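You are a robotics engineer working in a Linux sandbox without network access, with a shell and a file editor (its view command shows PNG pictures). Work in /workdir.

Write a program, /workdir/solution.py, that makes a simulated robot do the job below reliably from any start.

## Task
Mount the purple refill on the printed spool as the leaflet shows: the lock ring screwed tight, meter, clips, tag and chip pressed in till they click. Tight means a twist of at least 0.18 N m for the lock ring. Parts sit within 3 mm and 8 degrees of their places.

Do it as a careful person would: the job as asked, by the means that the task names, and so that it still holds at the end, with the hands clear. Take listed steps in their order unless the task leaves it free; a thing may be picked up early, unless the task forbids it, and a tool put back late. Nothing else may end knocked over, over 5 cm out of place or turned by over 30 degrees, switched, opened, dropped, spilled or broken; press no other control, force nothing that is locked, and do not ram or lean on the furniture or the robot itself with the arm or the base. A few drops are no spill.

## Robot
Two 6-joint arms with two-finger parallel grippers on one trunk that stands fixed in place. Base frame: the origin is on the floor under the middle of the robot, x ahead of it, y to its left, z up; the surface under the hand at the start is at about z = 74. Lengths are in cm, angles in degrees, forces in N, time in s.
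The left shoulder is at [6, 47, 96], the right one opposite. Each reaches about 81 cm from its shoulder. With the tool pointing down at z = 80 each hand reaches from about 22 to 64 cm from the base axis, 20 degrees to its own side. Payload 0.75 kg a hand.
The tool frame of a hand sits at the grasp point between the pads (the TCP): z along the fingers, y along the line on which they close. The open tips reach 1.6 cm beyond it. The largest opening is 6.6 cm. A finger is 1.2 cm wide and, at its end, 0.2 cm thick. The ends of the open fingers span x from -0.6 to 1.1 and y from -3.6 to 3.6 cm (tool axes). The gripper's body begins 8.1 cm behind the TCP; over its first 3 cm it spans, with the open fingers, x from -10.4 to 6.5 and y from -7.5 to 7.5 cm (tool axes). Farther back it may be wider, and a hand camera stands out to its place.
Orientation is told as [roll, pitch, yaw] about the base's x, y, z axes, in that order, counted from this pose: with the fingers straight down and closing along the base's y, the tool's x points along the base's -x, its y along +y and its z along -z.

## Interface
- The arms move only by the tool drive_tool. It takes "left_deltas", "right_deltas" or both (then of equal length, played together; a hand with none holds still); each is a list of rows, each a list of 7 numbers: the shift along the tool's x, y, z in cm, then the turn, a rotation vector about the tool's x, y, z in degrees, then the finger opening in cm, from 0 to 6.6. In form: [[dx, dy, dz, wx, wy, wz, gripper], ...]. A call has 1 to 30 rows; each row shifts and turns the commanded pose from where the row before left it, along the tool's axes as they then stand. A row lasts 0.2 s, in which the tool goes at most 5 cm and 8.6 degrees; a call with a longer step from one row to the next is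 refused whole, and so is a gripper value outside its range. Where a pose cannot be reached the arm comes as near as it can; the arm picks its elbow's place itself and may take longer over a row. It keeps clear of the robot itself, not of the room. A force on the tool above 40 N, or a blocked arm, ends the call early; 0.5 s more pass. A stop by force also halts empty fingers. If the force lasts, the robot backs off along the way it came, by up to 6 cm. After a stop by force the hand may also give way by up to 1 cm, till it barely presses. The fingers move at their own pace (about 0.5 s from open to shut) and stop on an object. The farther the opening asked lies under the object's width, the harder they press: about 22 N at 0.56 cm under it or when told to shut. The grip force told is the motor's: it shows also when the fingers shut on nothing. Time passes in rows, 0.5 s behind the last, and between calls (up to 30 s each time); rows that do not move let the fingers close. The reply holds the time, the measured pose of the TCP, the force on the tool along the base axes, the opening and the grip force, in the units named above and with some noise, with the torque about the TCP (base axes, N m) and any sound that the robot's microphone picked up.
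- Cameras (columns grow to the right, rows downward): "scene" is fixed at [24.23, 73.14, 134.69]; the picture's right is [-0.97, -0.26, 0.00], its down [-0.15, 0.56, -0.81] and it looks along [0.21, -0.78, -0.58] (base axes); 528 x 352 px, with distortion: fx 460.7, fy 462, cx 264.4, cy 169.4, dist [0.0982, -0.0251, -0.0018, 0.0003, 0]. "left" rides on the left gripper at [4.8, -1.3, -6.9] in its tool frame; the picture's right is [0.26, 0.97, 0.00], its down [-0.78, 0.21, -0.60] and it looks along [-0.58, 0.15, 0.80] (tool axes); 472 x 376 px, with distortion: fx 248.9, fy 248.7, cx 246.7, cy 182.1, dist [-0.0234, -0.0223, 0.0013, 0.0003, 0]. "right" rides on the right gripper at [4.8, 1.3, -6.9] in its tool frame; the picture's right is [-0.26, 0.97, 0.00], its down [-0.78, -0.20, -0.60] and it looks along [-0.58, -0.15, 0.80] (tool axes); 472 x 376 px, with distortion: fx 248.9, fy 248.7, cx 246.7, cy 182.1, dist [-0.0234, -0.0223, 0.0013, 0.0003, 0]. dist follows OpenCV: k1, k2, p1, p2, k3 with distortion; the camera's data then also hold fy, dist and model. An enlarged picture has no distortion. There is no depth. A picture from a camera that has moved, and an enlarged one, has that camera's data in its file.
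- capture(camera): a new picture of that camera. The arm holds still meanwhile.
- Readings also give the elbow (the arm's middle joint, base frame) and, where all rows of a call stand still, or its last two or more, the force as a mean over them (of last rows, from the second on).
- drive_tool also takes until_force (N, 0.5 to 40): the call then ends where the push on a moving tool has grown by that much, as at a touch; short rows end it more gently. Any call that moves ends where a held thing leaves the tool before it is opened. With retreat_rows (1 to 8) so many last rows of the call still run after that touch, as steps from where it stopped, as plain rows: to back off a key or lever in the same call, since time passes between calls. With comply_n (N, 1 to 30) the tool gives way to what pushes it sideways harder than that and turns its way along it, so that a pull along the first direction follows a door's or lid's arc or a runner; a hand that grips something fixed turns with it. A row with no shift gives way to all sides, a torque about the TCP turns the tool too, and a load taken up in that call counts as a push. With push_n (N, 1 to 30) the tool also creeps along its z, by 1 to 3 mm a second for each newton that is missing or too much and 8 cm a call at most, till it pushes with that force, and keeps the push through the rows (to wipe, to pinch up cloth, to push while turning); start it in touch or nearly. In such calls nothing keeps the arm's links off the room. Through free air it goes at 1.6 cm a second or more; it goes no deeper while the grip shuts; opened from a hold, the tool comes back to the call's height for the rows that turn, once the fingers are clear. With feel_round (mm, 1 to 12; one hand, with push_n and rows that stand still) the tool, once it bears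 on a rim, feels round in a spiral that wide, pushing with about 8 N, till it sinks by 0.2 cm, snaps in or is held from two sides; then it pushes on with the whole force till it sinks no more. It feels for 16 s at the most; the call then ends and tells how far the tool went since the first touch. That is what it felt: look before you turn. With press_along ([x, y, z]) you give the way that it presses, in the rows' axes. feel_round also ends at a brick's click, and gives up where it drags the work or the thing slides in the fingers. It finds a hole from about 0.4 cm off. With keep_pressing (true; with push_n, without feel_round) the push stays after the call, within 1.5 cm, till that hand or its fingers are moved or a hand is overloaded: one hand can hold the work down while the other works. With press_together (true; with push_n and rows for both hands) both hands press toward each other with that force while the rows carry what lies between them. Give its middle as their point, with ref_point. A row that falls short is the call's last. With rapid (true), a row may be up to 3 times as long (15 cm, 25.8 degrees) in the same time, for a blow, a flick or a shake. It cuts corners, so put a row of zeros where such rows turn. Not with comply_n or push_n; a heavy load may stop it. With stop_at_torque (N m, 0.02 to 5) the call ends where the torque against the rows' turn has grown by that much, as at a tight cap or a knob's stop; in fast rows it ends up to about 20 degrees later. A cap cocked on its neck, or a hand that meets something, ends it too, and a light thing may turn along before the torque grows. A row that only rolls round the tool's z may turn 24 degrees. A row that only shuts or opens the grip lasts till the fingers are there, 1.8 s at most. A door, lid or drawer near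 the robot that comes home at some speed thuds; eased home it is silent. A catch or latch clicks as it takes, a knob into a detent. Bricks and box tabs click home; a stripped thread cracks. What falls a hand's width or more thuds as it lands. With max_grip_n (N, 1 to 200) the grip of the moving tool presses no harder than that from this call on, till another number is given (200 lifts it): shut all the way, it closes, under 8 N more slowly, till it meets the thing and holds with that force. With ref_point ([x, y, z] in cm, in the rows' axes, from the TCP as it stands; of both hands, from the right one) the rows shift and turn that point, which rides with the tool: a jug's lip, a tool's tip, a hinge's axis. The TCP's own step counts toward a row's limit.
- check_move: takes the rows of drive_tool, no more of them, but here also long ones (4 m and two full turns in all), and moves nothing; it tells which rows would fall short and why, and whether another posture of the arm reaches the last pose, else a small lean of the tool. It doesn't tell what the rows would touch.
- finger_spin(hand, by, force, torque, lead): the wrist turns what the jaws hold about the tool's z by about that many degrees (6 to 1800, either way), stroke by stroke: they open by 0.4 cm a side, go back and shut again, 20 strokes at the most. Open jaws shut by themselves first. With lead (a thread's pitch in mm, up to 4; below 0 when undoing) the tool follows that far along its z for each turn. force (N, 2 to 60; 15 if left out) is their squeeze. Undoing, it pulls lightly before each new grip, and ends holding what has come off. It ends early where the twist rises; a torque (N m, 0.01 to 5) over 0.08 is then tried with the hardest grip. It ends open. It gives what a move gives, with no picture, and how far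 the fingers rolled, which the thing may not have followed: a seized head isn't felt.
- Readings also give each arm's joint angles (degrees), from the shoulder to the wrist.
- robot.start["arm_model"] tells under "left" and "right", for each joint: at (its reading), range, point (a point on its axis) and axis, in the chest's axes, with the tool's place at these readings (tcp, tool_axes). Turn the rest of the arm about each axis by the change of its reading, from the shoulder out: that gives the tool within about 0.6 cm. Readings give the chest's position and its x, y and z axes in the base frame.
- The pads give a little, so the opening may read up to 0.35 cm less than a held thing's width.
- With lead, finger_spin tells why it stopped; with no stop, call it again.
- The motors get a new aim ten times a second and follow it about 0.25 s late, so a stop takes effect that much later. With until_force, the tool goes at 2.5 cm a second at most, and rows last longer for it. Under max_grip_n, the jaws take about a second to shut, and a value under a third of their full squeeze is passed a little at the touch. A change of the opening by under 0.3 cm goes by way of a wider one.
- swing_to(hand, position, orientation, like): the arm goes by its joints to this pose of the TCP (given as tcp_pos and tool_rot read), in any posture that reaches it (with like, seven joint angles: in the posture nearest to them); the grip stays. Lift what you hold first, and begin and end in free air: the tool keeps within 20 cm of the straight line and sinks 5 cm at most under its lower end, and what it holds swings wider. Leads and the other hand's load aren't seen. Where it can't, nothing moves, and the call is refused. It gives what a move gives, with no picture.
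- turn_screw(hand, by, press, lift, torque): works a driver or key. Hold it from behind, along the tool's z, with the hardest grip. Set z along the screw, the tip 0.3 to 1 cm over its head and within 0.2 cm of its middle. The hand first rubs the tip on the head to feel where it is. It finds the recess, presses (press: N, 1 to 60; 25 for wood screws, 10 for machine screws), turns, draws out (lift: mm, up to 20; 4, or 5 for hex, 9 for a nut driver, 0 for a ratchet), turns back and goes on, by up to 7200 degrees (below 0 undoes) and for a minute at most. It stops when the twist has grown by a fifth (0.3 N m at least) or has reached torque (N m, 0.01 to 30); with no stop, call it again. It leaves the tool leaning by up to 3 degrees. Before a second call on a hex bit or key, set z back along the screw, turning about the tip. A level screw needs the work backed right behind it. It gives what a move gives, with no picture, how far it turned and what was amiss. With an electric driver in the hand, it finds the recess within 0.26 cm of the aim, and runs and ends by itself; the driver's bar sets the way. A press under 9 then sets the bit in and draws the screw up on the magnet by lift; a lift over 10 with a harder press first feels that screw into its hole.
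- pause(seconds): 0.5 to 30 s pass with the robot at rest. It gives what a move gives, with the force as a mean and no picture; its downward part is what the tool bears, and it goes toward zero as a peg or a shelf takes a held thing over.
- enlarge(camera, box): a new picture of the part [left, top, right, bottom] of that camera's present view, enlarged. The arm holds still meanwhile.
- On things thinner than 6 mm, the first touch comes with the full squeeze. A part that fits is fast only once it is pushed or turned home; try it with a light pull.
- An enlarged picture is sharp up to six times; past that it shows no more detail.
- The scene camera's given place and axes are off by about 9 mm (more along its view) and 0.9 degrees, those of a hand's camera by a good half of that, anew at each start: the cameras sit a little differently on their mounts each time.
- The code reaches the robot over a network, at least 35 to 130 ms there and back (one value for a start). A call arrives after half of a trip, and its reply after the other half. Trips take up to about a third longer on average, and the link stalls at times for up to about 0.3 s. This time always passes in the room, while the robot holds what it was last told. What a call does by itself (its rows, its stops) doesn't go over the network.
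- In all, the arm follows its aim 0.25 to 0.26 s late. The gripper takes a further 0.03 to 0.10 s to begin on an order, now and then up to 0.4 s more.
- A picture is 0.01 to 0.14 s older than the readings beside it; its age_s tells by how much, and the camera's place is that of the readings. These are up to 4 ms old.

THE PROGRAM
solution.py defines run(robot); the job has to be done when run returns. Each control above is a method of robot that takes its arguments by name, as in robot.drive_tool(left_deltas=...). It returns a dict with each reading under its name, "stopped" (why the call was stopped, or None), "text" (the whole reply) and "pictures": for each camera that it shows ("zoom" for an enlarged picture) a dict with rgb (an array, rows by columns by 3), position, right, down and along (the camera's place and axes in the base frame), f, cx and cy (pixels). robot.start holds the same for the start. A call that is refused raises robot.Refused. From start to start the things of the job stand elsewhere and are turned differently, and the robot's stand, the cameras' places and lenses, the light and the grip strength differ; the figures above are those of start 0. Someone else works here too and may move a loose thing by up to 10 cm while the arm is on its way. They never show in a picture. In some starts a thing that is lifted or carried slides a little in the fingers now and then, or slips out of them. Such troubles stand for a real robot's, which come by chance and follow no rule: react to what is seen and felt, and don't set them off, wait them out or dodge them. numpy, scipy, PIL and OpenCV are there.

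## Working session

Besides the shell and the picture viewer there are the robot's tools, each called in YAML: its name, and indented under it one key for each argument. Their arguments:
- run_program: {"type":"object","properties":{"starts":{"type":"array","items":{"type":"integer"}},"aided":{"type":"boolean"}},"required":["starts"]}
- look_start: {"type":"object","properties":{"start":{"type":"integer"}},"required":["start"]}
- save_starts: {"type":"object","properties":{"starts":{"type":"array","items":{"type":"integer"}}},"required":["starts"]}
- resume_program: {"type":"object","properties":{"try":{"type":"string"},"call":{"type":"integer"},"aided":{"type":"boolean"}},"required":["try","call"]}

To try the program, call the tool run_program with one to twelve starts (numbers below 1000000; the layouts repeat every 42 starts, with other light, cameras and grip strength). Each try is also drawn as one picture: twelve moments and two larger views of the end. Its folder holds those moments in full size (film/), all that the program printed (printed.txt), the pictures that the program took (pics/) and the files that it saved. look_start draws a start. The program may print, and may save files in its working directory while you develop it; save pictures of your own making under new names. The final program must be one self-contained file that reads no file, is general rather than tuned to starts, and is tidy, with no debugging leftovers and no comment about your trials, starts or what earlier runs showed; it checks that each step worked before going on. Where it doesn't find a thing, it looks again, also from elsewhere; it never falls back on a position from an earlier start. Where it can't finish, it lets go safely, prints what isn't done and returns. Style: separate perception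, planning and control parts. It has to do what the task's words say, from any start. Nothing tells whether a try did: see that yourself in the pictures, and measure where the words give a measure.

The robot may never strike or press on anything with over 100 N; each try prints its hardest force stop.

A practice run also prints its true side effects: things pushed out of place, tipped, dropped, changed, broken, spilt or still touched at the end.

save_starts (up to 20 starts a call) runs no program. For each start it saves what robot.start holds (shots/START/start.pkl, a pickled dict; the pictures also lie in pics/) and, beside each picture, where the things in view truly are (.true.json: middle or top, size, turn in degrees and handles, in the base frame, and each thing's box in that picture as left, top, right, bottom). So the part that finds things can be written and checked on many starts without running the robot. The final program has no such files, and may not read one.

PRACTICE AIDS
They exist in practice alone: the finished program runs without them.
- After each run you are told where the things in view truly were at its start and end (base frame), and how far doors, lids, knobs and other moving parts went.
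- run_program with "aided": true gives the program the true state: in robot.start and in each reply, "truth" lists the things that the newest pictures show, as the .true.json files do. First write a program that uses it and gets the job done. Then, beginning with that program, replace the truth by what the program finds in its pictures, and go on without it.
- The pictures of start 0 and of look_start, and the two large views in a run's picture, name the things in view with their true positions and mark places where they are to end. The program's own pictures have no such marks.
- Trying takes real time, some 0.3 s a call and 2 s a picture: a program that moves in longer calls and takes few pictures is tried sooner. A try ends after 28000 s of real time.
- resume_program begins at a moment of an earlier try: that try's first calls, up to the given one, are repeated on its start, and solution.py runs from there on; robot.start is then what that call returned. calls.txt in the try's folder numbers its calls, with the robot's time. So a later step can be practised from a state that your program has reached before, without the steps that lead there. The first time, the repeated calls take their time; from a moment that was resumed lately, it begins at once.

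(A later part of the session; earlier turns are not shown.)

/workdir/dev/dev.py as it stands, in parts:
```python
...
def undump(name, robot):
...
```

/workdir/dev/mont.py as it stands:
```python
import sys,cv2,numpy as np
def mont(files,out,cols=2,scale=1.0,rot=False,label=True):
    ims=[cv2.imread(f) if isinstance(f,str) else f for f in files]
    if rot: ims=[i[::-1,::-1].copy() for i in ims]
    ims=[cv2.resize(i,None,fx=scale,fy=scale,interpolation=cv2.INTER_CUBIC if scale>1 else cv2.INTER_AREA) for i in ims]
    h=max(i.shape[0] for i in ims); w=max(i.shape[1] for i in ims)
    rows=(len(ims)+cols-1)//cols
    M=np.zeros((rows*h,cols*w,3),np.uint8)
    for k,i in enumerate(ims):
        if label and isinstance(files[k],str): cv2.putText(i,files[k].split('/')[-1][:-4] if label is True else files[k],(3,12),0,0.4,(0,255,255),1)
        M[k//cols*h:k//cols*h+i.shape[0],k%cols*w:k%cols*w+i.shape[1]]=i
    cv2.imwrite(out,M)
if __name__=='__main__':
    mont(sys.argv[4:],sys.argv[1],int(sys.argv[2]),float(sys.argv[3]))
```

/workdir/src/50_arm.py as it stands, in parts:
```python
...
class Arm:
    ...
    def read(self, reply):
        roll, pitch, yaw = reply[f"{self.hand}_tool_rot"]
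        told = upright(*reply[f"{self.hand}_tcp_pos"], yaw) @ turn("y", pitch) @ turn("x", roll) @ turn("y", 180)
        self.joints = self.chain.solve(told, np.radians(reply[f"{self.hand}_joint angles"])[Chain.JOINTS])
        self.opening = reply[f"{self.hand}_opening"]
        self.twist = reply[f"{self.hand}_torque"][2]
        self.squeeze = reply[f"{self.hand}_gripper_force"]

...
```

```bash
cd /workdir && cat src/20_edges.py; cat dev/dev.py; cat dev/all.py; cat dev/build.sh
```

```text
# ======================================================================
# Perception: pictures, and fitting a part's edges to them.
# An edge is an array of rows (point, tangent) in the part's frame; its
# colour channel is brighter on the left of the tangent.
# ======================================================================

def pale(rgb):
    return rgb.min(-1)


def green(rgb):
    return rgb[..., 1] - (rgb[..., 0] + rgb[..., 2]) / 2


def warm(rgb):
    return rgb[..., 0] - rgb[..., 2]


def violet(rgb):
    return rgb[..., 2] - rgb[..., 1]


def grey(rgb):
    return pale(rgb) - np.maximum(violet(rgb), 0)


def dark(rgb):
    return -rgb[..., 1]


def black(rgb):
    return dark(rgb) - green(rgb)


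def any_colour(rgb):
    """All three channels at once: an edge in them may step either way."""
    return rgb


class Picture:
    """An undistorted picture from a hand's camera, which the arm's calibration places."""

    def __init__(self, data, arm):
        self.rgb = data["rgb"].astype(np.float32)
        self.focal, self.centre = data["f"], np.array([data["cx"], data["cy"]])
        self.size = np.array(self.rgb.shape[1::-1])
        self.arm, self.joints, self.opening = arm, arm.joints, arm.opening
        self.fingers, self.in_the_way, self.channels = (-1, 1), [], {}

    @property
    def camera(self):
        return self.arm.true_tool(self.joints) @ self.arm.mount

    def channel(self, colour):
        if colour not in self.channels:
            self.channels[colour] = cv2.GaussianBlur(colour(self.rgb), (0, 0), 0.8)
        return self.channels[colour]

    def pixels(self, points):
        """Where points given in the camera's frame show."""
        return points[..., :2] / np.maximum(points[..., 2:], 0.1) * self.focal + self.centre

    def project(self, points):
        return self.pixels(apply(inverse(self.camera), points))

    def ground(self, pixels, height):
        """Where the rays through these pixels meet a level plane."""
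        camera, flat = self.camera, (np.asarray(pixels, float) - self.centre) / self.focal
        rays = np.concatenate([flat, np.ones_like(flat[..., :1])], -1) @ camera[:3, :3].T
        return camera[:3, 3] + rays * (height - camera[2, 3]) / np.minimum(rays[..., 2:], -1e-3)

    def holds(self, pixels, margin=3):
        return ((pixels >= margin) & (pixels < self.size - margin)).all(-1)

    def hides(self, points):
        """Which points, given in the camera's frame, lie behind the fingers or a thing in the way."""
        hidden = np.zeros(len(points), bool)
        for side in self.fingers:
            frame = shift(y=-side * self.opening / 2) @ self.arm.mount
            hidden |= behind_faces(frame[:3, 3], apply(frame, points), FINGER_FACES * [1, side, 1, 1])
        for frame, body in self.in_the_way:
            hidden |= behind_body(frame[:3, 3], apply(frame, points), body, 0.06)
        return hidden

    def behind(self, things):
        """This picture, with these things taken to hide what lies behind them."""
        self.in_the_way = [(inverse(thing.place) @ self.camera, thing.part.body) for thing in things]
        return self


def camera_pose(data):
    return pose(orthonormal(np.transpose([data["right"], data["down"], data["along"]])), data["position"])


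def behind_faces(eye, points, faces):
    """Which lines of sight pass through the convex body whose faces are rows (normal, offset)."""
    at_eye, at_points = faces[:, :3] @ eye - faces[:, 3], points @ faces[:, :3].T - faces[:, 3]
    share = at_eye / (at_eye - at_points + 1e-9)
    enters = np.where(at_points < at_eye, share, 0).max(1)
    leaves = np.where(at_points > at_eye, share, 1).min(1)
    return np.maximum(enters, 0) < np.minimum(leaves, 1)


def behind_body(eye, points, body, margin):
    """Which lines of sight pass through a body made of tubes (inner radius, outer radius, foot, top)."""
    hidden, sight = np.zeros(len(points), bool), eye - points
    nearest = -(points[:, :2] * sight[:, :2]).sum(1) / ((sight[:, :2] ** 2).sum(1) + 1e-9)
    for inner, outer, foot, top in body:
        enters, leaves = np.sort(np.clip(([[foot - margin], [top + margin]] - points[:, 2]) / sight[:, 2], 0, 1), 0)
        radii = [np.hypot(*(points + share[:, None] * sight)[:, :2].T)
                 for share in (enters, leaves, np.clip(nearest, enters, leaves))]
        hidden |= (leaves > enters) & (radii[2] < outer + margin) & (np.maximum(*radii[:2]) > inner - margin)
    return hidden


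def line(start, end, count=8):
    start, end = np.array(start, float), np.array(end, float)
    share = np.linspace(0.12, 0.88, count)[:, None]
    return np.c_[start + share * (end - start), np.tile((end - start) / np.linalg.norm(end - start), (count, 1))]


def arc(radius, z, start=0, end=360, count=60):
    angle = np.radians(start + (np.arange(count) + 0.5) * (end - start) / count)
    cos, sin, level = np.cos(angle), np.sin(angle), np.zeros(count)
    return np.c_[radius * cos, radius * sin, level + z, -sin, cos, level]


def rectangle(half_x, half_y, z, count=8):
    corners = [(half_x * i, half_y * j, z) for i, j in ((-1, -1), (1, -1), (1, 1), (-1, 1))]
    return np.concatenate([line(corners[k - 1], corners[k], count) for k in range(4)])


def flipped(edge):
    return edge * [1, 1, 1, -1, -1, -1]


def placed(frame, edge):
    return np.c_[apply(frame, edge[:, :3]), edge[:, 3:] @ frame[:3, :3].T]


def facing(edge, eye):
    """Where the wall under a level edge faces the eye."""
    return (eye[0] - edge[:, 0]) * edge[:, 4] - (eye[1] - edge[:, 1]) * edge[:, 3] > 0


def edges_in_view(picture, shape, seen):
    """For a shape at the pose `seen` in the camera's frame: channel, points, pixels and normals of its edges."""
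    eye = inverse(seen)[:3, 3]
    for colour, edge in shape.edges(eye):
        points = apply(seen, edge[:, :3])
        pixels = picture.pixels(points)
        along = picture.pixels(points + 0.01 * edge[:, 3:] @ seen[:3, :3].T) - pixels
        normals = np.c_[along[:, 1], -along[:, 0]] / (np.linalg.norm(along, axis=1)[:, None] + 1e-12)
        keep = picture.holds(pixels) & ~picture.hides(points) & ~behind_body(eye, edge[:, :3], shape.body[1:], -0.08)
        if keep.any():
            yield colour, edge[keep, :3], pixels[keep], normals[keep]


def find_edges(image, pixels, normals, reach):
    """How far along each normal the image steps up most, and by how much."""
    offsets = np.arange(-reach - 1.5, reach + 1.51, 0.5)
    profile = 0
    for side in (-2, 0, 2):
        grid = pixels[:, None] + offsets[:, None] * normals[:, None] + side * normals[:, None, ::-1] * [1, -1]
        profile = profile + cv2.remap(image, grid.astype(np.float32), None, cv2.INTER_LINEAR,
                                      borderMode=cv2.BORDER_REPLICATE) / 3
    slope, offsets = profile[:, 2:] - profile[:, :-2], offsets[2:-2]
    if image.ndim == 3:
        slope = np.linalg.norm(slope, axis=2)
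    before, here, after = slope[:, :-2], slope[:, 1:-1], slope[:, 2:]
    peaks = here * ((here >= before) & (here >= after))
    best = np.arange(len(peaks)), np.argmax(peaks * np.exp(-0.5 * (offsets / reach) ** 2), 1)
    fine = 0.25 * np.clip((before - after) / (before - 2 * here + after - 1e-9), -1, 1)
    return (offsets + fine)[best], peaks[best]


@dataclass
class Fit:
    place: np.ndarray
    support: float           # the share of the edges in view that the picture bears out
    coverage: float          # the share of the edges that are in view


def coverage(picture, shape, place):
    seen = inverse(picture.camera) @ place
    total = sum(len(edge) for _, edge in shape.edges(inverse(seen)[:3, 3]))
    return sum(len(points) for _, points, _, _ in edges_in_view(picture, shape, seen)) / total


def refine(picture, shape, guess, spread, reaches=(0.3, 0.15, 0.08, 0.05, 0.05)):
    """Fit a shape's pose to its edges, looking as far as `reaches` for each.

    `spread` is the doubt about the guess: cm along and degrees about the shape's axes.
    """
    stiffness = 1 / np.r_[spread[:3], np.radians(spread[3:])] ** 2
    camera, estimate, support = inverse(picture.camera), guess, 0.0
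    for reach in reaches:
        rows, misses, scales, total = [], [], [], 0
        seen = camera @ estimate
        for colour, points, pixels, normals in edges_in_view(picture, shape, seen):
            inside = apply(seen, points)
            span = max(2.0, reach * picture.focal / inside[:, 2].mean())
            miss, strength = find_edges(picture.channel(colour), pixels, normals, span)
            pull = np.c_[normals, -(normals * inside[:, :2]).sum(1) / inside[:, 2]] @ seen[:3, :3]
            pull *= picture.focal / inside[:, 2:]
            found = strength > EDGE_STRENGTH
            rows.append(np.c_[pull, np.cross(points, pull)][found])
            misses.append(miss[found])
            scales.append(np.full(found.sum(), max(0.5, span / 5)))
            total += len(points)
        if total < 8:
            return Fit(guess, 0.0, 0.0)
        rows, misses, scales = map(np.concatenate, (rows, misses, scales))
        drift, step = to_twist(inverse(guess) @ estimate), np.zeros(6)
        for _ in range(6):
            weights = 0.1 / (scales ** 2 + (misses - rows @ step) ** 2)
            step = np.linalg.solve(rows.T * weights @ rows + np.diag(stiffness),
                                   rows.T * weights @ misses - stiffness * drift)
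        estimate = estimate @ from_twist(step)
        support = (np.abs(misses - rows @ step) < 2.5 * scales).sum() / total
    return Fit(estimate, support, coverage(picture, shape, estimate))


def search(picture, shape, guess, reach, turns=(np.eye(4),), scales=(1,)):
    """Of these turns and distances, the pose within `reach` across the view whose edges lie best on the picture's."""
    camera = picture.camera
    start = inverse(camera) @ guess
    cell = max(2.0, reach * picture.focal / start[2, 3] / 22)
    half = int(reach * picture.focal / start[2, 3] / cell) + 1
    windows, best, most = {}, guess, 0.0
    for turned in turns:
        for scale in scales:
            seen = pose(start[:3, :3], start[:3, 3] * scale) @ turned
            score = np.zeros((2 * half + 1, 2 * half + 1))
            for colour, _, pixels, normals in edges_in_view(picture, shape, seen):
                if colour not in windows:
                    windows[colour] = slope_windows(picture.channel(colour), cell, half)
                column, row = np.round((pixels + 0.5) / cell - 0.5).astype(int).T
                directions = (normals @ [1, -1j]) ** (2 if colour is any_colour else 1)
                score += np.tensordot(directions.astype(np.complex64), windows[colour][row, column], 1).real
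            if score.max() > most:
                row, column = np.unravel_index(score.argmax(), score.shape)
                seen[:2, 3] += np.array([column - half, row - half]) * cell * seen[2, 3] / picture.focal
                best, most = camera @ seen, score.max()
    return best


def slope_windows(image, cell, half):
    """For each cell of the shrunk image, the slopes around it as complex numbers; squared if they may go either way."""
    small = cv2.resize(cv2.GaussianBlur(image, (0, 0), 0.7 * cell), None, fx=1 / cell, fy=1 / cell,
                       interpolation=cv2.INTER_AREA)
    slopes, weak = np.gradient(small, axis=1) + 1j * np.gradient(small, axis=0), 1.5 * EDGE_STRENGTH
    if image.ndim == 3:
        slopes = (slopes ** 2).sum(2) / ((np.abs(slopes) ** 2).sum(2) + weak ** 2)
    else:
        slopes /= np.hypot(np.abs(slopes), weak)
    slopes = np.pad(slopes.astype(np.complex64), (half, half + 1))
    return np.lib.stride_tricks.sliding_window_view(slopes, (2 * half + 1, 2 * half + 1))


# ---------------------------------------------------------------- dev helpers
import pickle, time, sys, traceback, os, functools
np.set_printoptions(precision=2, suppress=True, linewidth=190)
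NAMES = {'hub':'spool hub', 'coil':'refill coil', 'flange':'spool flange', 'pod':'desiccant pod', 'lock ring':'lock ring',
         'meter':'humidity meter', 'clip':'filament clip', 'tag':'material tag', 'chip':'colour chip', 'tipped pod':'desiccant pod '}
PARTS = {NAMES[p.name]: p for p in (HUB, COIL, FLANGE, RING, POD, METER, CLIP, TAG, CHIP, TIPPED_POD)}
REC = []; ROBOT = None; NOTES = None; JOB = None; BASE = 0
def note(*a):
    if NOTES: print(f'#{ROBOT.n()}', *a, file=NOTES)
class Log:
    def __init__(s, robot):
        s.r = robot; s.start = robot.start; s.Refused = robot.Refused; s.log = [('start', {}, robot.start)]; s.last = robot.start; s.seen = robot.start.get('truth', []); s.t = 0
    def __getattr__(s, name):
        def call(**k):
            r = getattr(s.r, name)(**k); c = dict(r); s.t = r.get('time_s', s.t)
            if 'time_s' in r: s.last = r
            if r.get('pictures'):
                c['pictures'] = {a: dict(p, rgb=cv2.imencode('.jpg', p['rgb'], [cv2.IMWRITE_JPEG_QUALITY, 30])[1]) for a, p in r['pictures'].items()}
                s.seen = r.get('truth', [])
                if JOB: c['corrections'] = [a.corrections for a in JOB.arms]
            s.log.append((name, k, c))
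            extra = [l for l in r.get('text', '').split('\n') if l and (not l.startswith(('time_s', 'left_', 'right_', 'chest', 'taken', 'truth')) and 'times; it has' not in l and 'joints allow' not in l or 'out of reach' in l)]
            if name == 'drive_tool' and JOB:
                for h in JOB.hands.values():
                    if h.held and r[h.arm.hand + '_gripper_force'] < 12: note('   slack', r[h.arm.hand + '_gripper_force'], r[h.arm.hand + '_opening'])
            if extra and not (name == 'check_move' and 'short' not in r['text']): note('   !!', name, str(extra)[:330])
            return r
        return call
    def save(s): pickle.dump(s.log, open('log.pkl', 'wb'))
    def n(s): return len(s.log) - 1 + BASE
def fmt(T):
    U = T if T[2, 2] > 0 else T @ turn('y', 180)
    return '(%.2f %.2f %.2f y%.1f l%.1f)' % (*T[:3, 3], yaw_of(U), lean_of(U))
def err(a, b):
    d = difference(a, b); return np.r_[d[:3], np.degrees(d[3:])]
def overlay(p, model, X, sc=1.2):
    im = cv2.resize(p.rgb.astype(np.uint8)[..., ::-1].copy(), None, fx=sc, fy=sc, interpolation=cv2.INTER_CUBIC)
    if model:
      for j, (c, _, px, _) in enumerate(edges_in_view(p, model, inverse(p.camera) @ X)):
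        for u in px: cv2.circle(im, tuple(int(v) for v in ((u + .5) * sc - .5) * 16), 14, [(0, 0, 255), (0, 255, 255), (255, 255, 0), (255, 0, 255)][j % 4], -1, cv2.LINE_AA, 4)
    return im
def truth_layout(T):
    L = Layout(); todo = L.spool + L.loose
    for t in T:
        if t['name'] in PARTS:
            th = [x for x in todo if x.part is PARTS[t['name']] and x.place is None][0]; th.place = upright(*t['centre'][:2], 74, t['yaw'] + 15 * (t['name'] == 'lock ring'))
    px, py = ([t['centre'][:2] for t in T if t['name'] == 'blue pulley'] + [(45, 45)])[0]
    L.set_ground((GRID[..., 0] > px - 18) & (GRID[..., 0] < px + 21) & (GRID[..., 1] > py - 60) & (GRID[..., 1] < py - 2), GRID[..., 0] < px + 24); return L
def dump(obj, name):
    class P(pickle.Pickler):
        def persistent_id(s, o):
            if isinstance(o, Part): return ('part', o.name)
            if isinstance(o, Grip): return ('grip', [(p.name, p.grips.index(o)) for p in PARTS.values() if o in p.grips][0])
            if isinstance(o, Seat): return ('seat', SEATS.index(o))
            if isinstance(o, Log): return ('robot',)
            if type(o).__name__ in ('Arm', 'Hand', 'Layout', 'Thing', 'Chain', 'Calibration', 'Job', 'Scout'):
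                k = id(o)
                if k not in s.ids: s.ids[k] = o; s.todo.append(o)
                return ('obj', type(o).__name__, k)
    with open(name, 'wb') as f:
        p = P(f); p.ids = {}; p.todo = []; p.dump(obj)
        while p.todo:
            o = p.todo.pop(); p.dump((id(o), o.__dict__))
def undump(name, robot):
    objs = {}
    class U(pickle.Unpickler):
        def persistent_load(s, k):
            if k[0] == 'part': return PARTS[NAMES[k[1]]]
            if k[0] == 'grip': return PARTS[NAMES[k[1][0]]].grips[k[1][1]]
            if k[0] == 'seat': return SEATS[k[1]]
            if k[0] == 'robot': return robot
            if k[2] not in objs: objs[k[2]] = object.__new__(globals()[k[1]])
            return objs[k[2]]
    with open(name, 'rb') as f:
        u = U(f); obj = u.load()
        try:
            while 1:
                k, d = u.load(); objs[k].__dict__.update(d)
        except EOFError: pass
    return obj
def vs_truth(part, X):
    T = [t for t in ROBOT.seen if t['name'] == NAMES.get(part.name, '').strip()]
    if not T: return ''
    c = apply(X, [0, 0, part.height / 2]); t = min(T, key=lambda t: np.hypot(*(c[:2] - t['centre'][:2])))
    dy = wrap(yaw_of(X) - t['yaw'] - 15 * (part is RING), part.symmetry) if part.symmetry else 0
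    return 'T[%.2f %.2f %.2f y%.0f tilt%s]' % (*(c[:2] - t['centre'][:2]), X[2, 3] - t['foot_top_z'][0], dy, t['tilt'])
def install():
    g = globals(); rf = refine
    def refine_(picture, shape, guess, spread, *a):
        f = rf(picture, shape, guess, spread, *a); fr = sys._getframe(1)
        if fr.f_code.co_name in ('find_held', 'find_fallen'): return f
        while fr.f_code.co_name in ('find_upright', 'find_free', 'find_fallen', 'recognise', 'w', 'refine_either_way', '<genexpr>', 'beats_look_alike'): fr = fr.f_back
        who = fr.f_code.co_name
        REC.append((ROBOT.n(), who, shape.name, guess, spread, a, picture.in_the_way, picture.fingers, picture.camera, f.place, f.support, f.coverage))
        note(' ', who, shape.name, 's%.2f c%.2f' % (f.support, f.coverage), fmt(f.place), err(f.place, guess) if who in ('check_hold', 'follow', 'check_seat') else '', vs_truth(shape, f.place))
        cv2.imwrite(f'o/{ROBOT.n():04d}_{who}_{shape.name.split()[-1]}.jpg', overlay(picture, shape, f.place), [cv2.IMWRITE_JPEG_QUALITY, 85]); return f
    g['refine'] = refine_
    fh = find_held
    def find_held_(picture, part, tool, hold):
        f = fh(picture, part, tool, hold)
        REC.append((ROBOT.n(), 'check_hold', part.name, tool, hold, (), [], picture.fingers, picture.camera, f.place, f.support, f.coverage))
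        note('  check_hold', part.name, 's%.2f c%.2f' % (f.support, f.coverage), fmt(f.place), err(f.place, tool @ hold), vs_truth(part, f.place), 'open %.2f' % picture.opening)
        cv2.imwrite(f'o/{ROBOT.n():04d}_check_hold_{part.name.split()[-1]}.jpg', overlay(picture, part, f.place), [cv2.IMWRITE_JPEG_QUALITY, 85]); return f
    g['find_held'] = find_held_
    def hook(cls, name, before=None, after=None):
        fn = getattr(cls, name)
        @functools.wraps(fn)
        def w(s, *a, **k):
            if before: note(name, before(s, *a, **k))
            r = fn(s, *a, **k)
            if after: note(' ', name, after(s, r, *a, **k))
            return r
        setattr(cls, name, w)
    F = lambda h: np.array(ROBOT.last[h.arm.hand + '_ft_force'])
    hook(Hand, 'take', lambda s, th, tr: f'{th.part.name} {s.arm.hand} final={tr.final} w={tr.grip.width} askew={tr.askew} from {fmt(th.place @ tr.grasp)} to {fmt(tr.goal @ tr.grasp)} t={ROBOT.t:.0f}')
    hook(Hand, 'descend', None, lambda s, r, goal, pt, *a: apply(s.arm.tool, pt) - apply(goal, pt))
    hook(Hand, 'grab', None, lambda s, r, th, tr: 'opening %.2f/%.2f' % (s.arm.opening, tr.grip.width))
    hook(Hand, 'lower', None, lambda s, r, base, p, h: f'{h:.2f} -> {s.off_seat(base, p)[1]:.2f} {err(s.held.place, base.place @ p)[[0, 1, 3, 4, 5]]} F{F(s)}')
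    hook(Hand, 'slide_on', None, lambda s, r, *a: r); hook(Hand, 'press_in', None, lambda s, r, *a: r)
    hook(Hand, 'put_down', lambda s, p=None: fmt(p) if p is not None else 'rest')
    hook(Hand, 'turn_ring', None, lambda s, r, ring: r)
    hook(Arm, 'lean', None, lambda s, r, f, *a: f"{f} J6 {np.degrees(s.joints[5]):.0f} Tz {s.twist:.2f} z {s.tool[2, 3]:.2f} F{np.array(ROBOT.last[s.hand + '_ft_force'])}")
    hook(Scout, 'calibrate', None, lambda s, r: ' '.join(str(np.degrees(h.arm.corrections[:6])) for h in s.hands))
    hook(Scout, 'survey', lambda s, *a, **k: '')
    hook(Calibration, 'is_sound', None, lambda s, r, arm: [round(float(np.abs(s.error_of(x)).max()), 1) for x in s.sightings if x[0] is arm])
    sc = Job.succeeds
    def succeeds(s, name, step, arguments):
        dump(s, f'st_{ROBOT.n()}.pkl'); note('STEP', name, 't=%.0f' % ROBOT.t); return sc(s, name, step, arguments)
    Job.succeeds = succeeds
    def print_(*a):
        note('PRINT', *a)
        if not str(a[0]).startswith('Done'): sys.stdout.write(f'#{ROBOT.n()} ' + ' '.join(map(str, a))[:200] + '\n')
    g['print'] = lambda *a, **k: __import__('builtins').print(*a, **k) if k else print_(*a)
def dev_run(robot, body):
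    global ROBOT, NOTES
    ROBOT = robot = Log(robot); NOTES = open('notes.txt', 'w', buffering=1); os.makedirs('o', exist_ok=True); install()
    try: body(robot)
    except Exception:
        traceback.print_exc(file=NOTES); sys.stdout.write(traceback.format_exc()[-400:])
    finally:
        robot.save(); pickle.dump(REC, open('rec.pkl', 'wb')); sys.stdout.write('t=%.0f calls=%d\n' % (robot.t, robot.n()))
def whole(robot):
    global JOB
    JOB = Job(robot); JOB.run()
def resumed(path, skip):
    """continue the job from a state file, skipping so many steps"""
    def body(robot):
        global JOB, BASE
        BASE = int(path.split('_')[-1][:-4]); JOB = undump('/workdir/runs/' + path, robot)
        st = Job.steps; Job.steps = lambda s: list(st(s))[skip:]; JOB.run()
    return body
def run(robot): dev_run(robot, whole)
#!/bin/bash
# build.sh [extra files]: src/*.py plus extras -> solution.py
cd /workdir; cat src/*.py "$@" > solution.py; python -m py_compile solution.py && rm -rf __pycache__
```

```bash
cd /workdir && ls runs | tail -8; cat dev/n.sh; cat dev/drop.py; d=$(ls -d runs/034*5* | head -3); echo $d
```

```text
032_start5
033_start10
033_start13
033_start5
034_start10
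034_start13
034_start24
034_start5
#!/bin/bash
# n.sh run from to [grep -v pattern]
awk -v a=$2 -v b=$3 '{n=substr($1,2)+0} n>=a && n<=b' /workdir/runs/$1/notes.txt | grep -vE "${4:-^$}" | sed 's/  */ /g; s/\[ /[/g' | cut -c1-${W:-150}
def run(robot):
    """lets go of a part in the middle of a carry"""
    rng = np.random.default_rng(int(abs(robot.start['left_tcp_pos'][0]) * 100) + SEED)
    todo = dict(DROPS); armed = {}
    ap = Hand.approach; dl = Arm.deltas
    def deltas(s, rows):
        d = dl(s, rows)
        if s in armed:
            w, k = armed.pop(s)
            for row in list(d.values())[0][int(k * len(rows)):]: row[6] = min(w + 0.7, 6.6)
        return d
    def approach(s, base, pose_on_base, height):
        if todo.get(s.held.part):
            todo[s.held.part] -= 1
            goal = s.over(base, pose_on_base, height)
            legs = way(s.layout, s.arm, goal, s.held)
            pts = [s.arm.tool] + legs; L = np.array([np.linalg.norm(difference(a, b)[:3]) for a, b in zip(pts, pts[1:])])
            u = L.sum() - rng.uniform(0, min(L.sum(), 22)); k = int(np.searchsorted(np.cumsum(L), u)); f = 1 - (np.cumsum(L)[k] - u) / max(L[k], 1e-6)
            for tool in legs[:k]: s.go(tool, 3.0)
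            armed[s.arm] = (s.grip.width, max(f - 0.25, 0)); note('FORCED DROP', s.held.part.name, 'leg', k, 'f=%.2f' % f, L)
            s.arm.move(legs[k], 3.0); s.arm.grip = min(s.grip.width + 0.7, 6.6)
            s.arm.opening = 0; s.arm.squeeze = 20; s.check(None)
        ap(s, base, pose_on_base, height)
    Hand.approach = approach; Arm.deltas = deltas
    st = Job.steps; Job.steps = lambda s: [x for x in st(s) if x[0] in KEEP]
    dev_run(robot, whole)
SEED = 1
DROPS = {POD: 3}
KEEP = ('the calibration', 'the hub', 'the coil', 'the flange', 'the pod')
runs/034_start5
```

```bash
cd /workdir && grep -nE "PRINT|FORCED|STEP|s0\.[89]|s1\.00" runs/034_start5/notes.txt | grep -E "PRINT|FORCED|STEP|pod" | sed 's/  */ /g' | cut -c1-170 | tail -70
```

```text
1:#0 STEP the calibration t=0
41:#54 PRINT Done: the calibration.
42:#54 STEP the hub t=70
53:#64 identify pod s1.00 c1.00 (28.20 -14.15 73.90 y0.0 l0.3) T[0.21 0.06 -0.10 y0 tilt0]
76:#107 PRINT Done: the hub.
77:#107 STEP the coil t=126
97:#146 PRINT Done: the coil.
98:#146 STEP the flange t=179
129:#213 PRINT Done: the flange.
130:#213 STEP the pod t=277
133:#217 locate pod s1.00 c1.00 (28.28 -14.36 74.10 y0.0 l0.2) T[0.29 -0.15 0.10 y0 tilt0]
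134:#219 locate pod s0.98 c1.00 (28.29 -14.32 74.09 y0.0 l0.2) T[0.30 -0.12 0.09 y0 tilt0]
137:#225 check_hold pod s0.95 c0.79 (28.23 -14.47 74.31 y0.0 l0.2) [ 0.07 -0.12 0.22 -0.2 -0.17 0. ] T[0.33 -0.06 0.11 y0 tilt0] open 3.57
138:#227 check_hold pod s0.95 c0.76 (28.22 -14.36 75.79 y-0.1 l0.2) [ 0. -0. -0.01 0.02 0.02 0. ] T[0.32 -0.06 0.09 y0 tilt0] open 3.57
139:#228 FORCED DROP pod leg 1 f=0.71 [ 1. 22.14 6. 9.12 0.09]
141:#229 PRINT Trouble with the pod: the pod slipped out of the fingers.
148:#236 identify tipped pod s0.87 c1.00 (26.79 -6.04 74.04 y115.7 l0.1) T[0.39 0.05 0.34 y-89 tilt90]
156:#254 locate tipped pod s0.86 c1.00 (26.67 -6.23 74.06 y115.8 l0.3) T[0.27 -0.14 0.36 y-89 tilt90]
165:#272 locate tipped pod s0.85 c0.77 (51.13 -2.74 76.79 y-89.8 l89.7) T[0.23 0.41 2.79 y81 tilt180]
169:#278 identify pod s1.00 c1.00 (51.15 -4.96 73.78 y-90.0 l0.2) T[0.26 0.04 -0.22 y0 tilt180]
182:#303 locate pod s0.99 c1.00 (51.23 -4.86 73.97 y-90.0 l0.3) T[0.33 0.13 -0.03 y0 tilt180]
183:#306 locate pod s0.98 c1.00 (51.17 -4.87 73.92 y-90.0 l0.2) T[0.27 0.12 -0.08 y0 tilt180]
186:#311 check_hold pod s0.94 c0.73 (51.19 -4.85 73.96 y-90.0 l0.2) [0.03 0.01 0.04 0.01 0.04 0. ] T[0.30 0.14 -0.04 y0 tilt180] open 3.57
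187:#313 check_hold pod s0.95 c0.71 (51.08 -4.91 75.53 y-90.5 l0.3) [-0. 0. 0. 0.02 0.01 -0. ] T[0.30 0.08 -0.07 y0 tilt180] open 3.57
189:#317 check_hold pod s0.97 c0.71 (29.92 6.11 75.87 y0.2 l0.4) [ 0. -0.01 -0. -0.02 -0.03 -0. ] T[0.02 -0.01 0.27 y0 tilt180] open 3.57
191:#323 locate pod s0.99 c1.00 (29.96 6.02 74.08 y-0.0 l0.4) T[0.06 0.00 0.08 y0 tilt180]
193:#329 locate pod s0.99 c1.00 (30.21 5.82 73.96 y-0.0 l0.2) T[0.32 -0.18 -0.04 y0 tilt180]
194:#332 locate pod s0.98 c1.00 (30.18 5.88 73.94 y-0.0 l0.2) T[0.29 -0.12 -0.06 y0 tilt180]
197:#336 check_hold pod s0.99 c0.89 (30.10 5.86 73.97 y-0.0 l0.2) [ 0. 0.04 0.02 0.14 -0.05 -0. ] T[0.31 -0.14 -0.03 y0 tilt180] open 3.57
198:#338 check_hold pod s0.99 c0.89 (29.92 6.07 75.68 y0.1 l0.8) [ 0. 0. -0. 0.02 -0. -0. ] T[0.34 -0.16 -0.02 y0 tilt179] open 3.57
199:#339 FORCED DROP pod leg 1 f=0.18 [1. 5.44 6. 9.06 0.01]
201:#340 PRINT Trouble with the pod: the pod slipped out of the fingers.
208:#347 identify pod s0.98 c1.00 (29.86 6.29 73.92 y14.5 l0.3) T[0.38 -0.01 -0.08 y0 tilt180]
219:#369 locate pod s0.99 c1.00 (29.86 6.16 73.95 y14.5 l0.2) T[0.37 -0.14 -0.05 y0 tilt180]
220:#371 locate pod s0.96 c1.00 (29.86 6.16 73.96 y14.5 l0.2) T[0.37 -0.14 -0.04 y0 tilt180]
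223:#376 check_hold pod s0.97 c0.81 (29.85 6.20 73.97 y14.5 l0.3) [-0.03 0.02 0.01 -0.01 0.08 0. ] T[0.36 -0.11 -0.03 y0 tilt180] open 3.54
224:#378 check_hold pod s0.97 c0.81 (29.79 6.38 75.69 y14.6 l0.8) [-0. 0. 0. 0.01 -0. -0. ] T[0.32 -0.05 -0.01 y0 tilt179] open 3.54
225:#380 FORCED DROP pod leg 2 f=0.80 [1. 5.34 6. 8.9 0.01]
227:#381 PRINT Trouble with the pod: the pod slipped out of the fingers.
234:#388 identify pod s1.00 c1.00 (34.24 9.43 73.94 y11.8 l0.2) T[0.35 0.03 -0.06 y0 tilt180]
245:#409 locate pod s0.98 c1.00 (34.26 9.40 73.97 y11.8 l0.3) T[0.38 0.00 -0.03 y0 tilt180]
246:#412 locate pod s0.98 c1.00 (34.28 9.43 73.92 y11.8 l0.3) T[0.39 0.03 -0.08 y0 tilt180]
249:#417 check_hold pod s0.99 c0.89 (34.30 9.39 73.95 y11.8 l0.4) [ 0.01 0. 0.03 0.05 0.06 -0. ] T[0.42 -0.01 -0.05 y0 tilt180] open 3.57
250:#419 check_hold pod s0.96 c0.89 (34.15 9.59 75.76 y11.7 l0.8) [-0. -0. -0. -0. 0.01 0. ] T[0.38 -0.03 -0.04 y0 tilt179] open 3.57
251:#423 check_hold pod s0.94 c0.89 (41.99 13.86 82.67 y-45.6 l0.1) [-0. 0. -0. 0.01 0.03 -0. ] T[0.39 -0.03 -0.13 y0 tilt180] open 3.57
254:#426 check_hold pod s0.94 c0.89 (41.97 14.11 81.76 y-45.7 l0.1) [-0. 0. -0. -0. 0.01 -0. ] T[0.37 -0.09 -0.04 y0 tilt180] open 3.57
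262:#439 check_seat pod s1.00 c0.67 (42.14 13.98 73.90 y-45.6 l1.7) [ 0.17 -0.04 -0.51 0.64 1.52 -0. ] T[0.51 -0.15 -0.50 y0 tilt180]
264:#442 check_seat pod s1.00 c0.73 (42.05 14.15 73.87 y-45.4 l1.6) [ 0.12 0.06 -0.54 -0.97 1.13 0.01] T[0.41 0.09 -0.53 y0 tilt180]
266:#445 check_seat pod s1.00 c0.60 (41.87 14.00 73.84 y-45.4 l1.2) [ 0.06 -0.11 -0.56 1.14 0.14 -0. ] T[0.18 -0.16 -0.56 y0 tilt180]
267:#445 PRINT Trouble with the pod: the pod is not on its seat.
281:#461 identify tipped pod s0.80 c0.13 (72.12 63.07 73.93 y39.0 l0.0) T[30.42 48.97 -0.47 y-4 tilt180]
317:#524 identify tipped pod s0.84 c0.74 (67.48 12.10 73.93 y-79.2 l0.3) T[25.78 -2.01 -0.47 y58 tilt180]
318:#524 PRINT Trouble with the pod: no hand can bring the tipped pod to its place.
382:#629 identify pod s0.92 c0.15 (42.19 14.32 73.93 y-79.2 l0.0) T[0.49 0.22 -0.47 y0 tilt180]
404:#653 identify_fallen pod s0.91 c0.72 (66.63 19.35 70.91 y-78.6 l14.7) T[25.65 5.31 -3.49 y0 tilt180]
405:#653 PRINT Trouble with the pod: there is no way to move the pod.
406:#653 STEP clearing the hands t=771
407:#654 PRINT Not done: the pod.
```

```bash
cd /workdir && grep -E "check_seat pod" runs/0{29,30,31,33,34}*/notes.txt | sed 's/  */ /g; s/\[ /[/g; s#runs/##; s#/notes.txt:[0-9]*##' | cut -c1-150
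```

```text
029_start11#392 check_seat pod s0.50 c0.45 (45.79 21.44 74.31 y9.5 l0.3) [0.03 0.02 -0.05 -0.14 0.27 0. ] T[0.41 0.25 -0.09 y0 tilt0]
029_start14#404 check_seat pod s0.59 c0.37 (38.79 3.80 74.42 y-63.9 l0.1) [0.03 0.02 -0.12 -0.14 -0.06 0. ] T[0.28 -0.29 0.02 y0 tilt0]
029_start16#406 check_seat pod s0.59 c0.44 (37.35 15.44 74.37 y-17.7 l0.3) [0. 0. -0.09 -0.29 -0.08 0. ] T[0.35 0.16 -0.03 y0 tilt0]
029_start17#439 check_seat pod s0.47 c0.37 (51.66 18.70 74.38 y-64.1 l0.2) [-0.01 0.01 -0.04 -0.16 -0.06 0. ] T[-0.05 0.01 -0.02 y0 tilt0]
029_start18#473 check_seat pod s0.44 c0.20 (34.94 -3.43 74.37 y-17.5 l0.7) [0.03 -0.06 -0.05 0.64 0.24 0. ] T[-0.45 0.04 -0.03 y0 tilt0]
029_start19#438 check_seat pod s0.59 c0.41 (37.07 15.72 74.29 y20.7 l0.3) [-0.01 0.03 -0.19 -0.34 -0.27 0. ] T[-0.04 -0.17 -0.11 y0 tilt0]
029_start2#364 check_seat pod s0.83 c0.28 (36.19 5.56 74.41 y22.3 l0.7) [-0.03 0.04 -0.01 -0.49 -0.35 -0. ] T[0.07 -0.11 0.01 y0 tilt0]
029_start20#481 check_seat pod s0.52 c0.26 (48.21 23.24 74.29 y18.9 l1.4) [0.09 -0.05 -0.16 0.53 1.12 -0. ] T[0.08 0.41 -0.11 y0 tilt0]
029_start4#403 check_seat pod s0.65 c0.33 (51.56 19.64 74.30 y-29.5 l0.5) [0.03 -0.04 0. 0.5 0.16 -0. ] T[-0.13 -0.38 -0.10 y0 tilt0]
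029_start6#405 check_seat pod s0.68 c0.41 (42.49 18.13 74.32 y38.0 l0.4) [-0.05 -0.01 -0.07 0.05 -0.45 0. ] T[-0.62 0.33 -0.08 y0 tilt0]
029_start8#472 check_seat pod s0.63 c0.44 (37.09 5.22 74.15 y43.3 l0.6) [0.04 -0.01 -0.14 0.36 0.29 -0. ] T[-0.19 0.10 -0.25 y0 tilt0]
030_start12#604 check_seat pod s0.95 c0.72 (36.07 -4.66 74.41 y-42.2 l0.2) [0. 0.04 -0.11 -0.12 -0.1 -0. ] T[-0.23 0.14 0.01 y0 tilt0]
030_start17#378 check_seat pod s0.88 c0.68 (50.66 17.49 74.55 y-4.0 l0.5) [0.1 -0.11 0.06 0.33 0.37 -0. ] T[-0.22 -0.22 0.15 y0 tilt0]
030_start20#411 check_seat pod s1.00 c0.87 (48.28 22.40 74.53 y-25.5 l0.7) [0.13 -0.07 0.04 0.24 0.6 -0. ] T[0.02 0.49 0.13 y0 tilt0]
030_start21#420 check_seat pod s0.72 c0.67 (34.63 -3.75 74.54 y-14.0 l2.0) [0.1 -0.1 0.09 1.54 1.06 -0. ] T[0.29 -0.13 0.14 y0 tilt0]
030_start22#396 check_seat pod s1.00 c0.67 (44.11 22.16 74.25 y35.0 l0.3) [-0.05 0.04 -0.07 -0.29 -0.02 0. ] T[0.71 -0.02 -0.15 y0 tilt0]
030_start24#498 check_seat pod s1.00 c0.65 (35.11 -4.00 74.50 y-14.6 l0.3) [-0.01 -0.15 0.02 0.22 -0.3 -0. ] T[-0.30 -0.51 0.10 y0 tilt0]
030_start25#397 check_seat pod s1.00 c0.68 (52.41 21.66 74.47 y-15.8 l0.2) [-0.02 0.02 -0.07 0.03 -0.14 -0. ] T[-0.39 -0.25 0.07 y0 tilt0]
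030_start6#391 check_seat pod s0.95 c0.68 (42.79 16.23 74.49 y-17.5 l0.3) [-0.02 0.04 -0.03 -0.14 -0.05 0. ] T[-0.41 0.14 0.09 y0 tilt0]
031_start0#470 check_seat pod s1.00 c0.75 (37.35 26.70 74.42 y-25.4 l0.4) [0.03 0.02 -0.08 0.11 0.2 0. ] T[0.16 -0.11 0.02 y0 tilt0]
031_start20#473 check_seat pod s0.90 c0.83 (38.55 26.37 74.36 y-26.6 l0.3) [0.04 -0.04 -0.03 0.09 0.31 -0. ] T[0.07 0.27 -0.04 y0 tilt0]
031_start23#430 check_seat pod s0.88 c0.67 (37.11 35.55 74.29 y27.5 l0.3) [-0.02 0.01 -0.08 -0. -0.36 0. ] T[0.50 0.15 -0.11 y0 tilt0]
031_start24#501 check_seat pod s1.00 c0.62 (35.04 -4.66 74.57 y-16.4 l0.4) [-0.02 -0.08 0.01 -0.05 -0.4 0. ] T[-0.27 -0.46 0.17 y0 tilt0]
031_start26#403 check_seat pod s1.00 c1.00 (48.35 18.23 74.41 y55.8 l0.9) [0.1 -0.01 -0.16 0.32 0.66 -0. ] T[-0.41 -0.28 0.01 y0 tilt0]
033_start10#525 check_seat pod s0.00 c0.60 (47.43 11.74 74.34 y-59.6 l0.1) [0. 0. 0. 0. 0. 0.] T[7.64 -8.06 0.64 y0 tilt90]
033_start10#528 check_seat pod s0.00 c0.62 (47.46 11.78 74.35 y-59.7 l0.3) [-0. -0. 0. 0. 0. 0.] T[7.66 -8.03 0.65 y0 tilt90]
033_start10#531 check_seat pod s0.00 c0.60 (47.38 11.79 74.35 y-59.5 l0.3) [0. 0. 0. 0. 0. 0.] T[7.58 -8.03 0.65 y0 tilt90]
033_start10#849 check_seat pod s0.00 c0.60 (48.94 11.05 74.33 y-88.3 l0.4) [0. 0. 0. 0. 0. 0.] T[4.45 -13.64 0.33 y0 tilt90]
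033_start10#852 check_seat pod s0.00 c0.60 (48.97 11.03 74.34 y-88.3 l0.4) [0. 0. 0. 0. 0. 0.] T[4.48 -13.66 0.34 y0 tilt90]
033_start10#855 check_seat pod s0.00 c0.60 (48.94 11.07 74.33 y-88.3 l0.3) [0. 0. 0. 0. 0. 0.] T[4.46 -13.63 0.33 y0 tilt90]
033_start13#490 check_seat pod s0.05 c0.72 (51.96 22.80 74.36 y-29.6 l0.5) [-0.03 -0.03 -0.01 0.33 -0.25 0. ] T[4.63 -3.40 -4.54 y0 tilt1]
033_start13#493 check_seat pod s0.00 c0.75 (51.95 22.86 74.33 y-29.5 l0.2) [-0. 0. 0. 0. 0. 0.] T[4.64 -3.33 -4.57 y0 tilt1]
033_start13#496 check_seat pod s0.03 c1.00 (51.96 22.81 74.42 y-29.5 l0.5) [-0.01 -0.05 0.05 0.44 -0.08 0. ] T[4.64 -3.40 -4.48 y0 tilt1]
033_start13#651 check_seat pod s0.07 c0.70 (51.97 22.83 74.35 y-29.6 l0.5) [-0.03 -0.02 -0.01 0.25 -0.25 0. ] T[11.64 1.73 0.55 y0 tilt90]
033_start13#654 check_seat pod s0.00 c0.73 (51.95 22.88 74.36 y-29.6 l0.3) [0. 0. 0. 0. 0. 0.] T[11.65 1.80 0.56 y0 tilt90]
033_start13#657 check_seat pod s0.11 c0.60 (51.94 23.01 74.26 y-29.5 l1.4) [-0.01 0.12 -0.11 -1.02 -0.12 -0.01] T[11.62 1.98 0.46 y0 tilt90]
033_start5#705 check_seat pod s0.00 c0.72 (42.03 14.12 74.42 y-132.8 l0.3) [0. -0. 0. 0. 0. 0.] T[-0.06 -10.39 0.92 y0 tilt90]
033_start5#708 check_seat pod s0.08 c0.63 (42.04 14.07 74.39 y-132.7 l0.6) [-0.04 -0.05 -0.06 0.41 -0.37 -0. ] T[-0.06 -10.45 0.89 y0 tilt90]
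033_start5#711 check_seat pod s0.00 c0.73 (42.05 14.12 74.45 y-132.6 l0.3) [0. -0. 0. 0. 0. 0.] T[-0.04 -10.38 0.95 y0 tilt90]
034_start10#299 check_seat pod s0.00 c0.60 (47.54 12.34 74.40 y75.5 l0.4) [0. 0. 0. 0. 0. 0.] T[11.56 -3.06 0.70 y0 tilt90]
034_start10#302 check_seat pod s0.03 c0.60 (47.58 12.42 74.44 y75.3 l0.8) [-0.06 0.06 0.02 -0.62 -0.56 0. ] T[11.56 -2.95 0.74 y0 tilt90]
034_start10#305 check_seat pod s0.00 c0.60 (47.55 12.40 74.41 y75.4 l0.4) [0. -0. 0. 0. 0. 0.] T[11.57 -3.01 0.71 y0 tilt90]
034_start10#504 check_seat pod s0.98 c0.72 (47.55 12.33 74.36 y150.4 l0.1) [0.01 0.05 -0.05 0.07 -0.17 -0. ] T[0.05 -0.38 -0.04 y0 tilt0]
034_start13#183 check_seat pod s0.04 c0.70 (52.01 22.86 74.44 y-14.2 l0.4) [-0.02 -0.03 -0.01 0.31 -0.22 0. ] T[10.59 -1.55 0.64 y0 tilt90]
034_start13#186 check_seat pod s0.05 c0.73 (52.05 22.88 74.44 y-14.2 l0.7) [0.02 -0.08 0.02 0.73 0.16 0. ] T[10.65 -1.56 0.64 y0 tilt90]
034_start13#189 check_seat pod s0.11 c0.60 (51.96 23.08 74.32 y-14.2 l1.2) [0. 0.11 -0.1 -1. 0.02 -0.01] T[10.55 -1.26 0.52 y0 tilt90]
034_start13#333 check_seat pod s0.02 c0.73 (52.04 22.88 74.44 y-0.1 l0.3) [-0. -0. 0. 0.02 -0. -0. ] T[-1.06 -8.73 0.44 y0 tilt0]
034_start13#336 check_seat pod s0.02 c0.75 (52.07 22.86 74.46 y-0.2 l0.7) [0.02 -0.05 0.02 0.45 0.15 -0. ] T[-1.01 -8.77 0.46 y0 tilt0]
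034_start13#339 check_seat pod s0.14 c0.62 (51.95 22.99 74.32 y-0.1 l0.9) [0. 0.11 -0.1 -0.98 0.04 0. ] T[-1.15 -8.57 0.32 y0 tilt0]
034_start13#403 check_seat pod s1.00 c0.80 (52.12 22.93 74.41 y30.0 l1.0) [0.16 -0.01 -0.03 -0.02 0.81 0. ] T[-0.03 0.12 0.01 y0 tilt0]
034_start24#389 check_seat pod s0.06 c0.57 (36.83 -3.95 74.39 y-15.2 l0.9) [-0.07 0.03 -0.1 -0.26 -0.59 0. ] T[3.39 -11.22 0.39 y0 tilt90]
034_start24#391 check_seat pod s0.03 c0.58 (36.91 -4.04 74.53 y-15.2 l0.6) [-0.03 -0.01 -0.03 0.08 -0.31 0. ] T[3.49 -11.33 0.53 y0 tilt90]
034_start24#394 check_seat pod s0.06 c0.55 (36.89 -3.82 74.35 y-15.2 l0.9) [0.01 0.07 -0.08 -0.69 0.2 -0. ] T[3.50 -11.08 0.35 y0 tilt90]
034_start24#514 check_seat pod s0.81 c0.62 (36.92 -3.83 74.54 y-105.1 l0.7) [0.01 0.1 0.04 -0.01 0.81 -0. ] T[-0.25 -0.42 0.14 y0 tilt180]
034_start5#439 check_seat pod s1.00 c0.67 (42.14 13.98 73.90 y-45.6 l1.7) [0.17 -0.04 -0.51 0.64 1.52 -0. ] T[0.51 -0.15 -0.50 y0 tilt180]
034_start5#442 check_seat pod s1.00 c0.73 (42.05 14.15 73.87 y-45.4 l1.6) [0.12 0.06 -0.54 -0.97 1.13 0.01] T[0.41 0.09 -0.53 y0 tilt180]
034_start5#445 check_seat pod s1.00 c0.60 (41.87 14.00 73.84 y-45.4 l1.2) [0.06 -0.11 -0.56 1.14 0.14 -0. ] T[0.18 -0.16 -0.56 y0 tilt180]
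```

```bash
cd /workdir && cat dev/lib.py | head -50; ls runs/034_start5/o | grep -E "^0(524|653|461|629)"; python dev/mont.py /tmp/m.png 2 0.8 runs/034_start5/o/0524* runs/034_start5/o/0653_identify_fallen*; ls runs/034_start5/*.pkl
```

```text
import glob,sys
exec(''.join(open(f).read() for f in sorted(glob.glob('/workdir/src/*.py')))+open('/workdir/dev/dev.py').read())
from mont import mont
def load(run): return pickle.load(open(f'/workdir/runs/{run}/log.pkl','rb'))
class Fake:
    def __init__(s,start): s.start=start
def replay(run,only=None):
    """yields (index, name, args, reply, arms, picture or None)"""
    L=load(run); rb=Fake(L[0][2]); arms={h:Arm(rb,h) for h in HANDS}; last=L[0][2]
    pngs=sorted(glob.glob(f'/workdir/runs/{run}/pics/*_zoom.png'),key=lambda f:int(os.path.basename(f).split('_')[0])); zooms=[i for i,e in enumerate(L) if e[0]=='enlarge']
    assert len(pngs)==len(zooms),(len(pngs),len(zooms))
    for i,(n,k,r) in enumerate(L):
        p=None
        if 'left_tcp_pos' in r: last=r
        if only is not None and i not in only: continue
        for a in arms.values(): a.read(last)
        if 'corrections' in r:
            for a,c in zip(arms.values(),r['corrections']): a.correct(c)
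        if n=='enlarge':
            d=dict(r['pictures']['zoom'])
            f=pngs[zooms.index(i)]
            d['rgb']=cv2.imread(f)[...,::-1] if os.path.exists(f) else cv2.imdecode(d['rgb'],1)
            import copy; p=Picture(d,copy.copy(arms.get(k['camera'])))
        yield i,n,k,r,arms,p
0461_identify_pod.jpg
0524_identify_pod.jpg
0629_identify_pod.jpg
0653_identify_fallen_pod.jpg
runs/034_start5/log.pkl
runs/034_start5/rec.pkl
runs/034_start5/st_0.pkl
runs/034_start5/st_107.pkl
runs/034_start5/st_146.pkl
runs/034_start5/st_213.pkl
runs/034_start5/st_54.pkl
runs/034_start5/st_653.pkl
```

View /tmp/m.png

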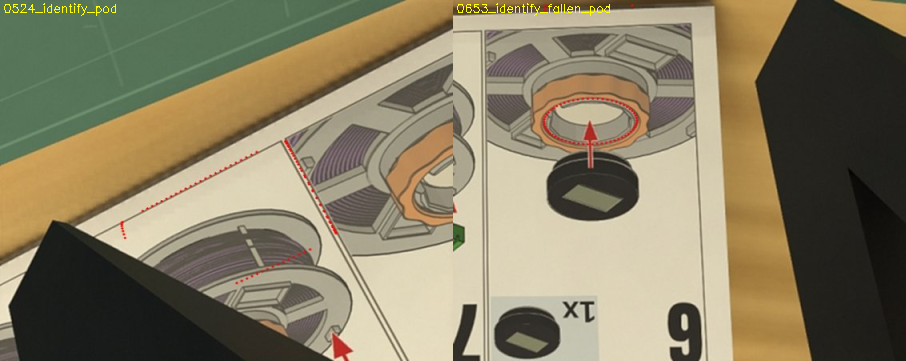

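```bash
cd /workdir/dev && cat > /tmp/a.py <<'E'
exec(open('/workdir/dev/lib.py').read())
import glob
for f in sorted(glob.glob('/workdir/runs/03[0134]_start*/')):
    sts=sorted(glob.glob(f+'st_*.pkl'),key=lambda s:int(s.split('_')[-1][:-4]))
    try: J=undump(sts[2],None)
    except Exception as e: print(f,e); continue
    L=J.layout; y,x=L.far_edge
    print(f[-14:], 'mat x max %.1f'%L.spots[:,0].max(), 'far', np.round(np.interp([-20,-10,0,12,20,30,40],y,x),1), 'parts max x %.1f'%max(t.place[0,3] for t in L.things))
E
python /tmp/a.py
```

```text
Traceback (most recent call last):
  File "/tmp/a.py", line 1, in <module>
    exec(open('/workdir/dev/lib.py').read())
    ~~~~^^^^^^^^^^^^^^^^^^^^^^^^^^^^^^^^^^^^
  File "<string>", line 3, in <module>
ModuleNotFoundError: No module named 'mont'
```

```bash
cd /workdir/dev && PYTHONPATH=/workdir/dev python /tmp/a.py
```

```text
Traceback (most recent call last):
  File "/tmp/a.py", line 1, in <module>
    exec(open('/workdir/dev/lib.py').read())
    ~~~~^^^^^^^^^^^^^^^^^^^^^^^^^^^^^^^^^^^^
  File "<string>", line 2, in <module>
  File "<string>", line 16, in <module>
ModuleNotFoundError: No module named 'cv2'
```

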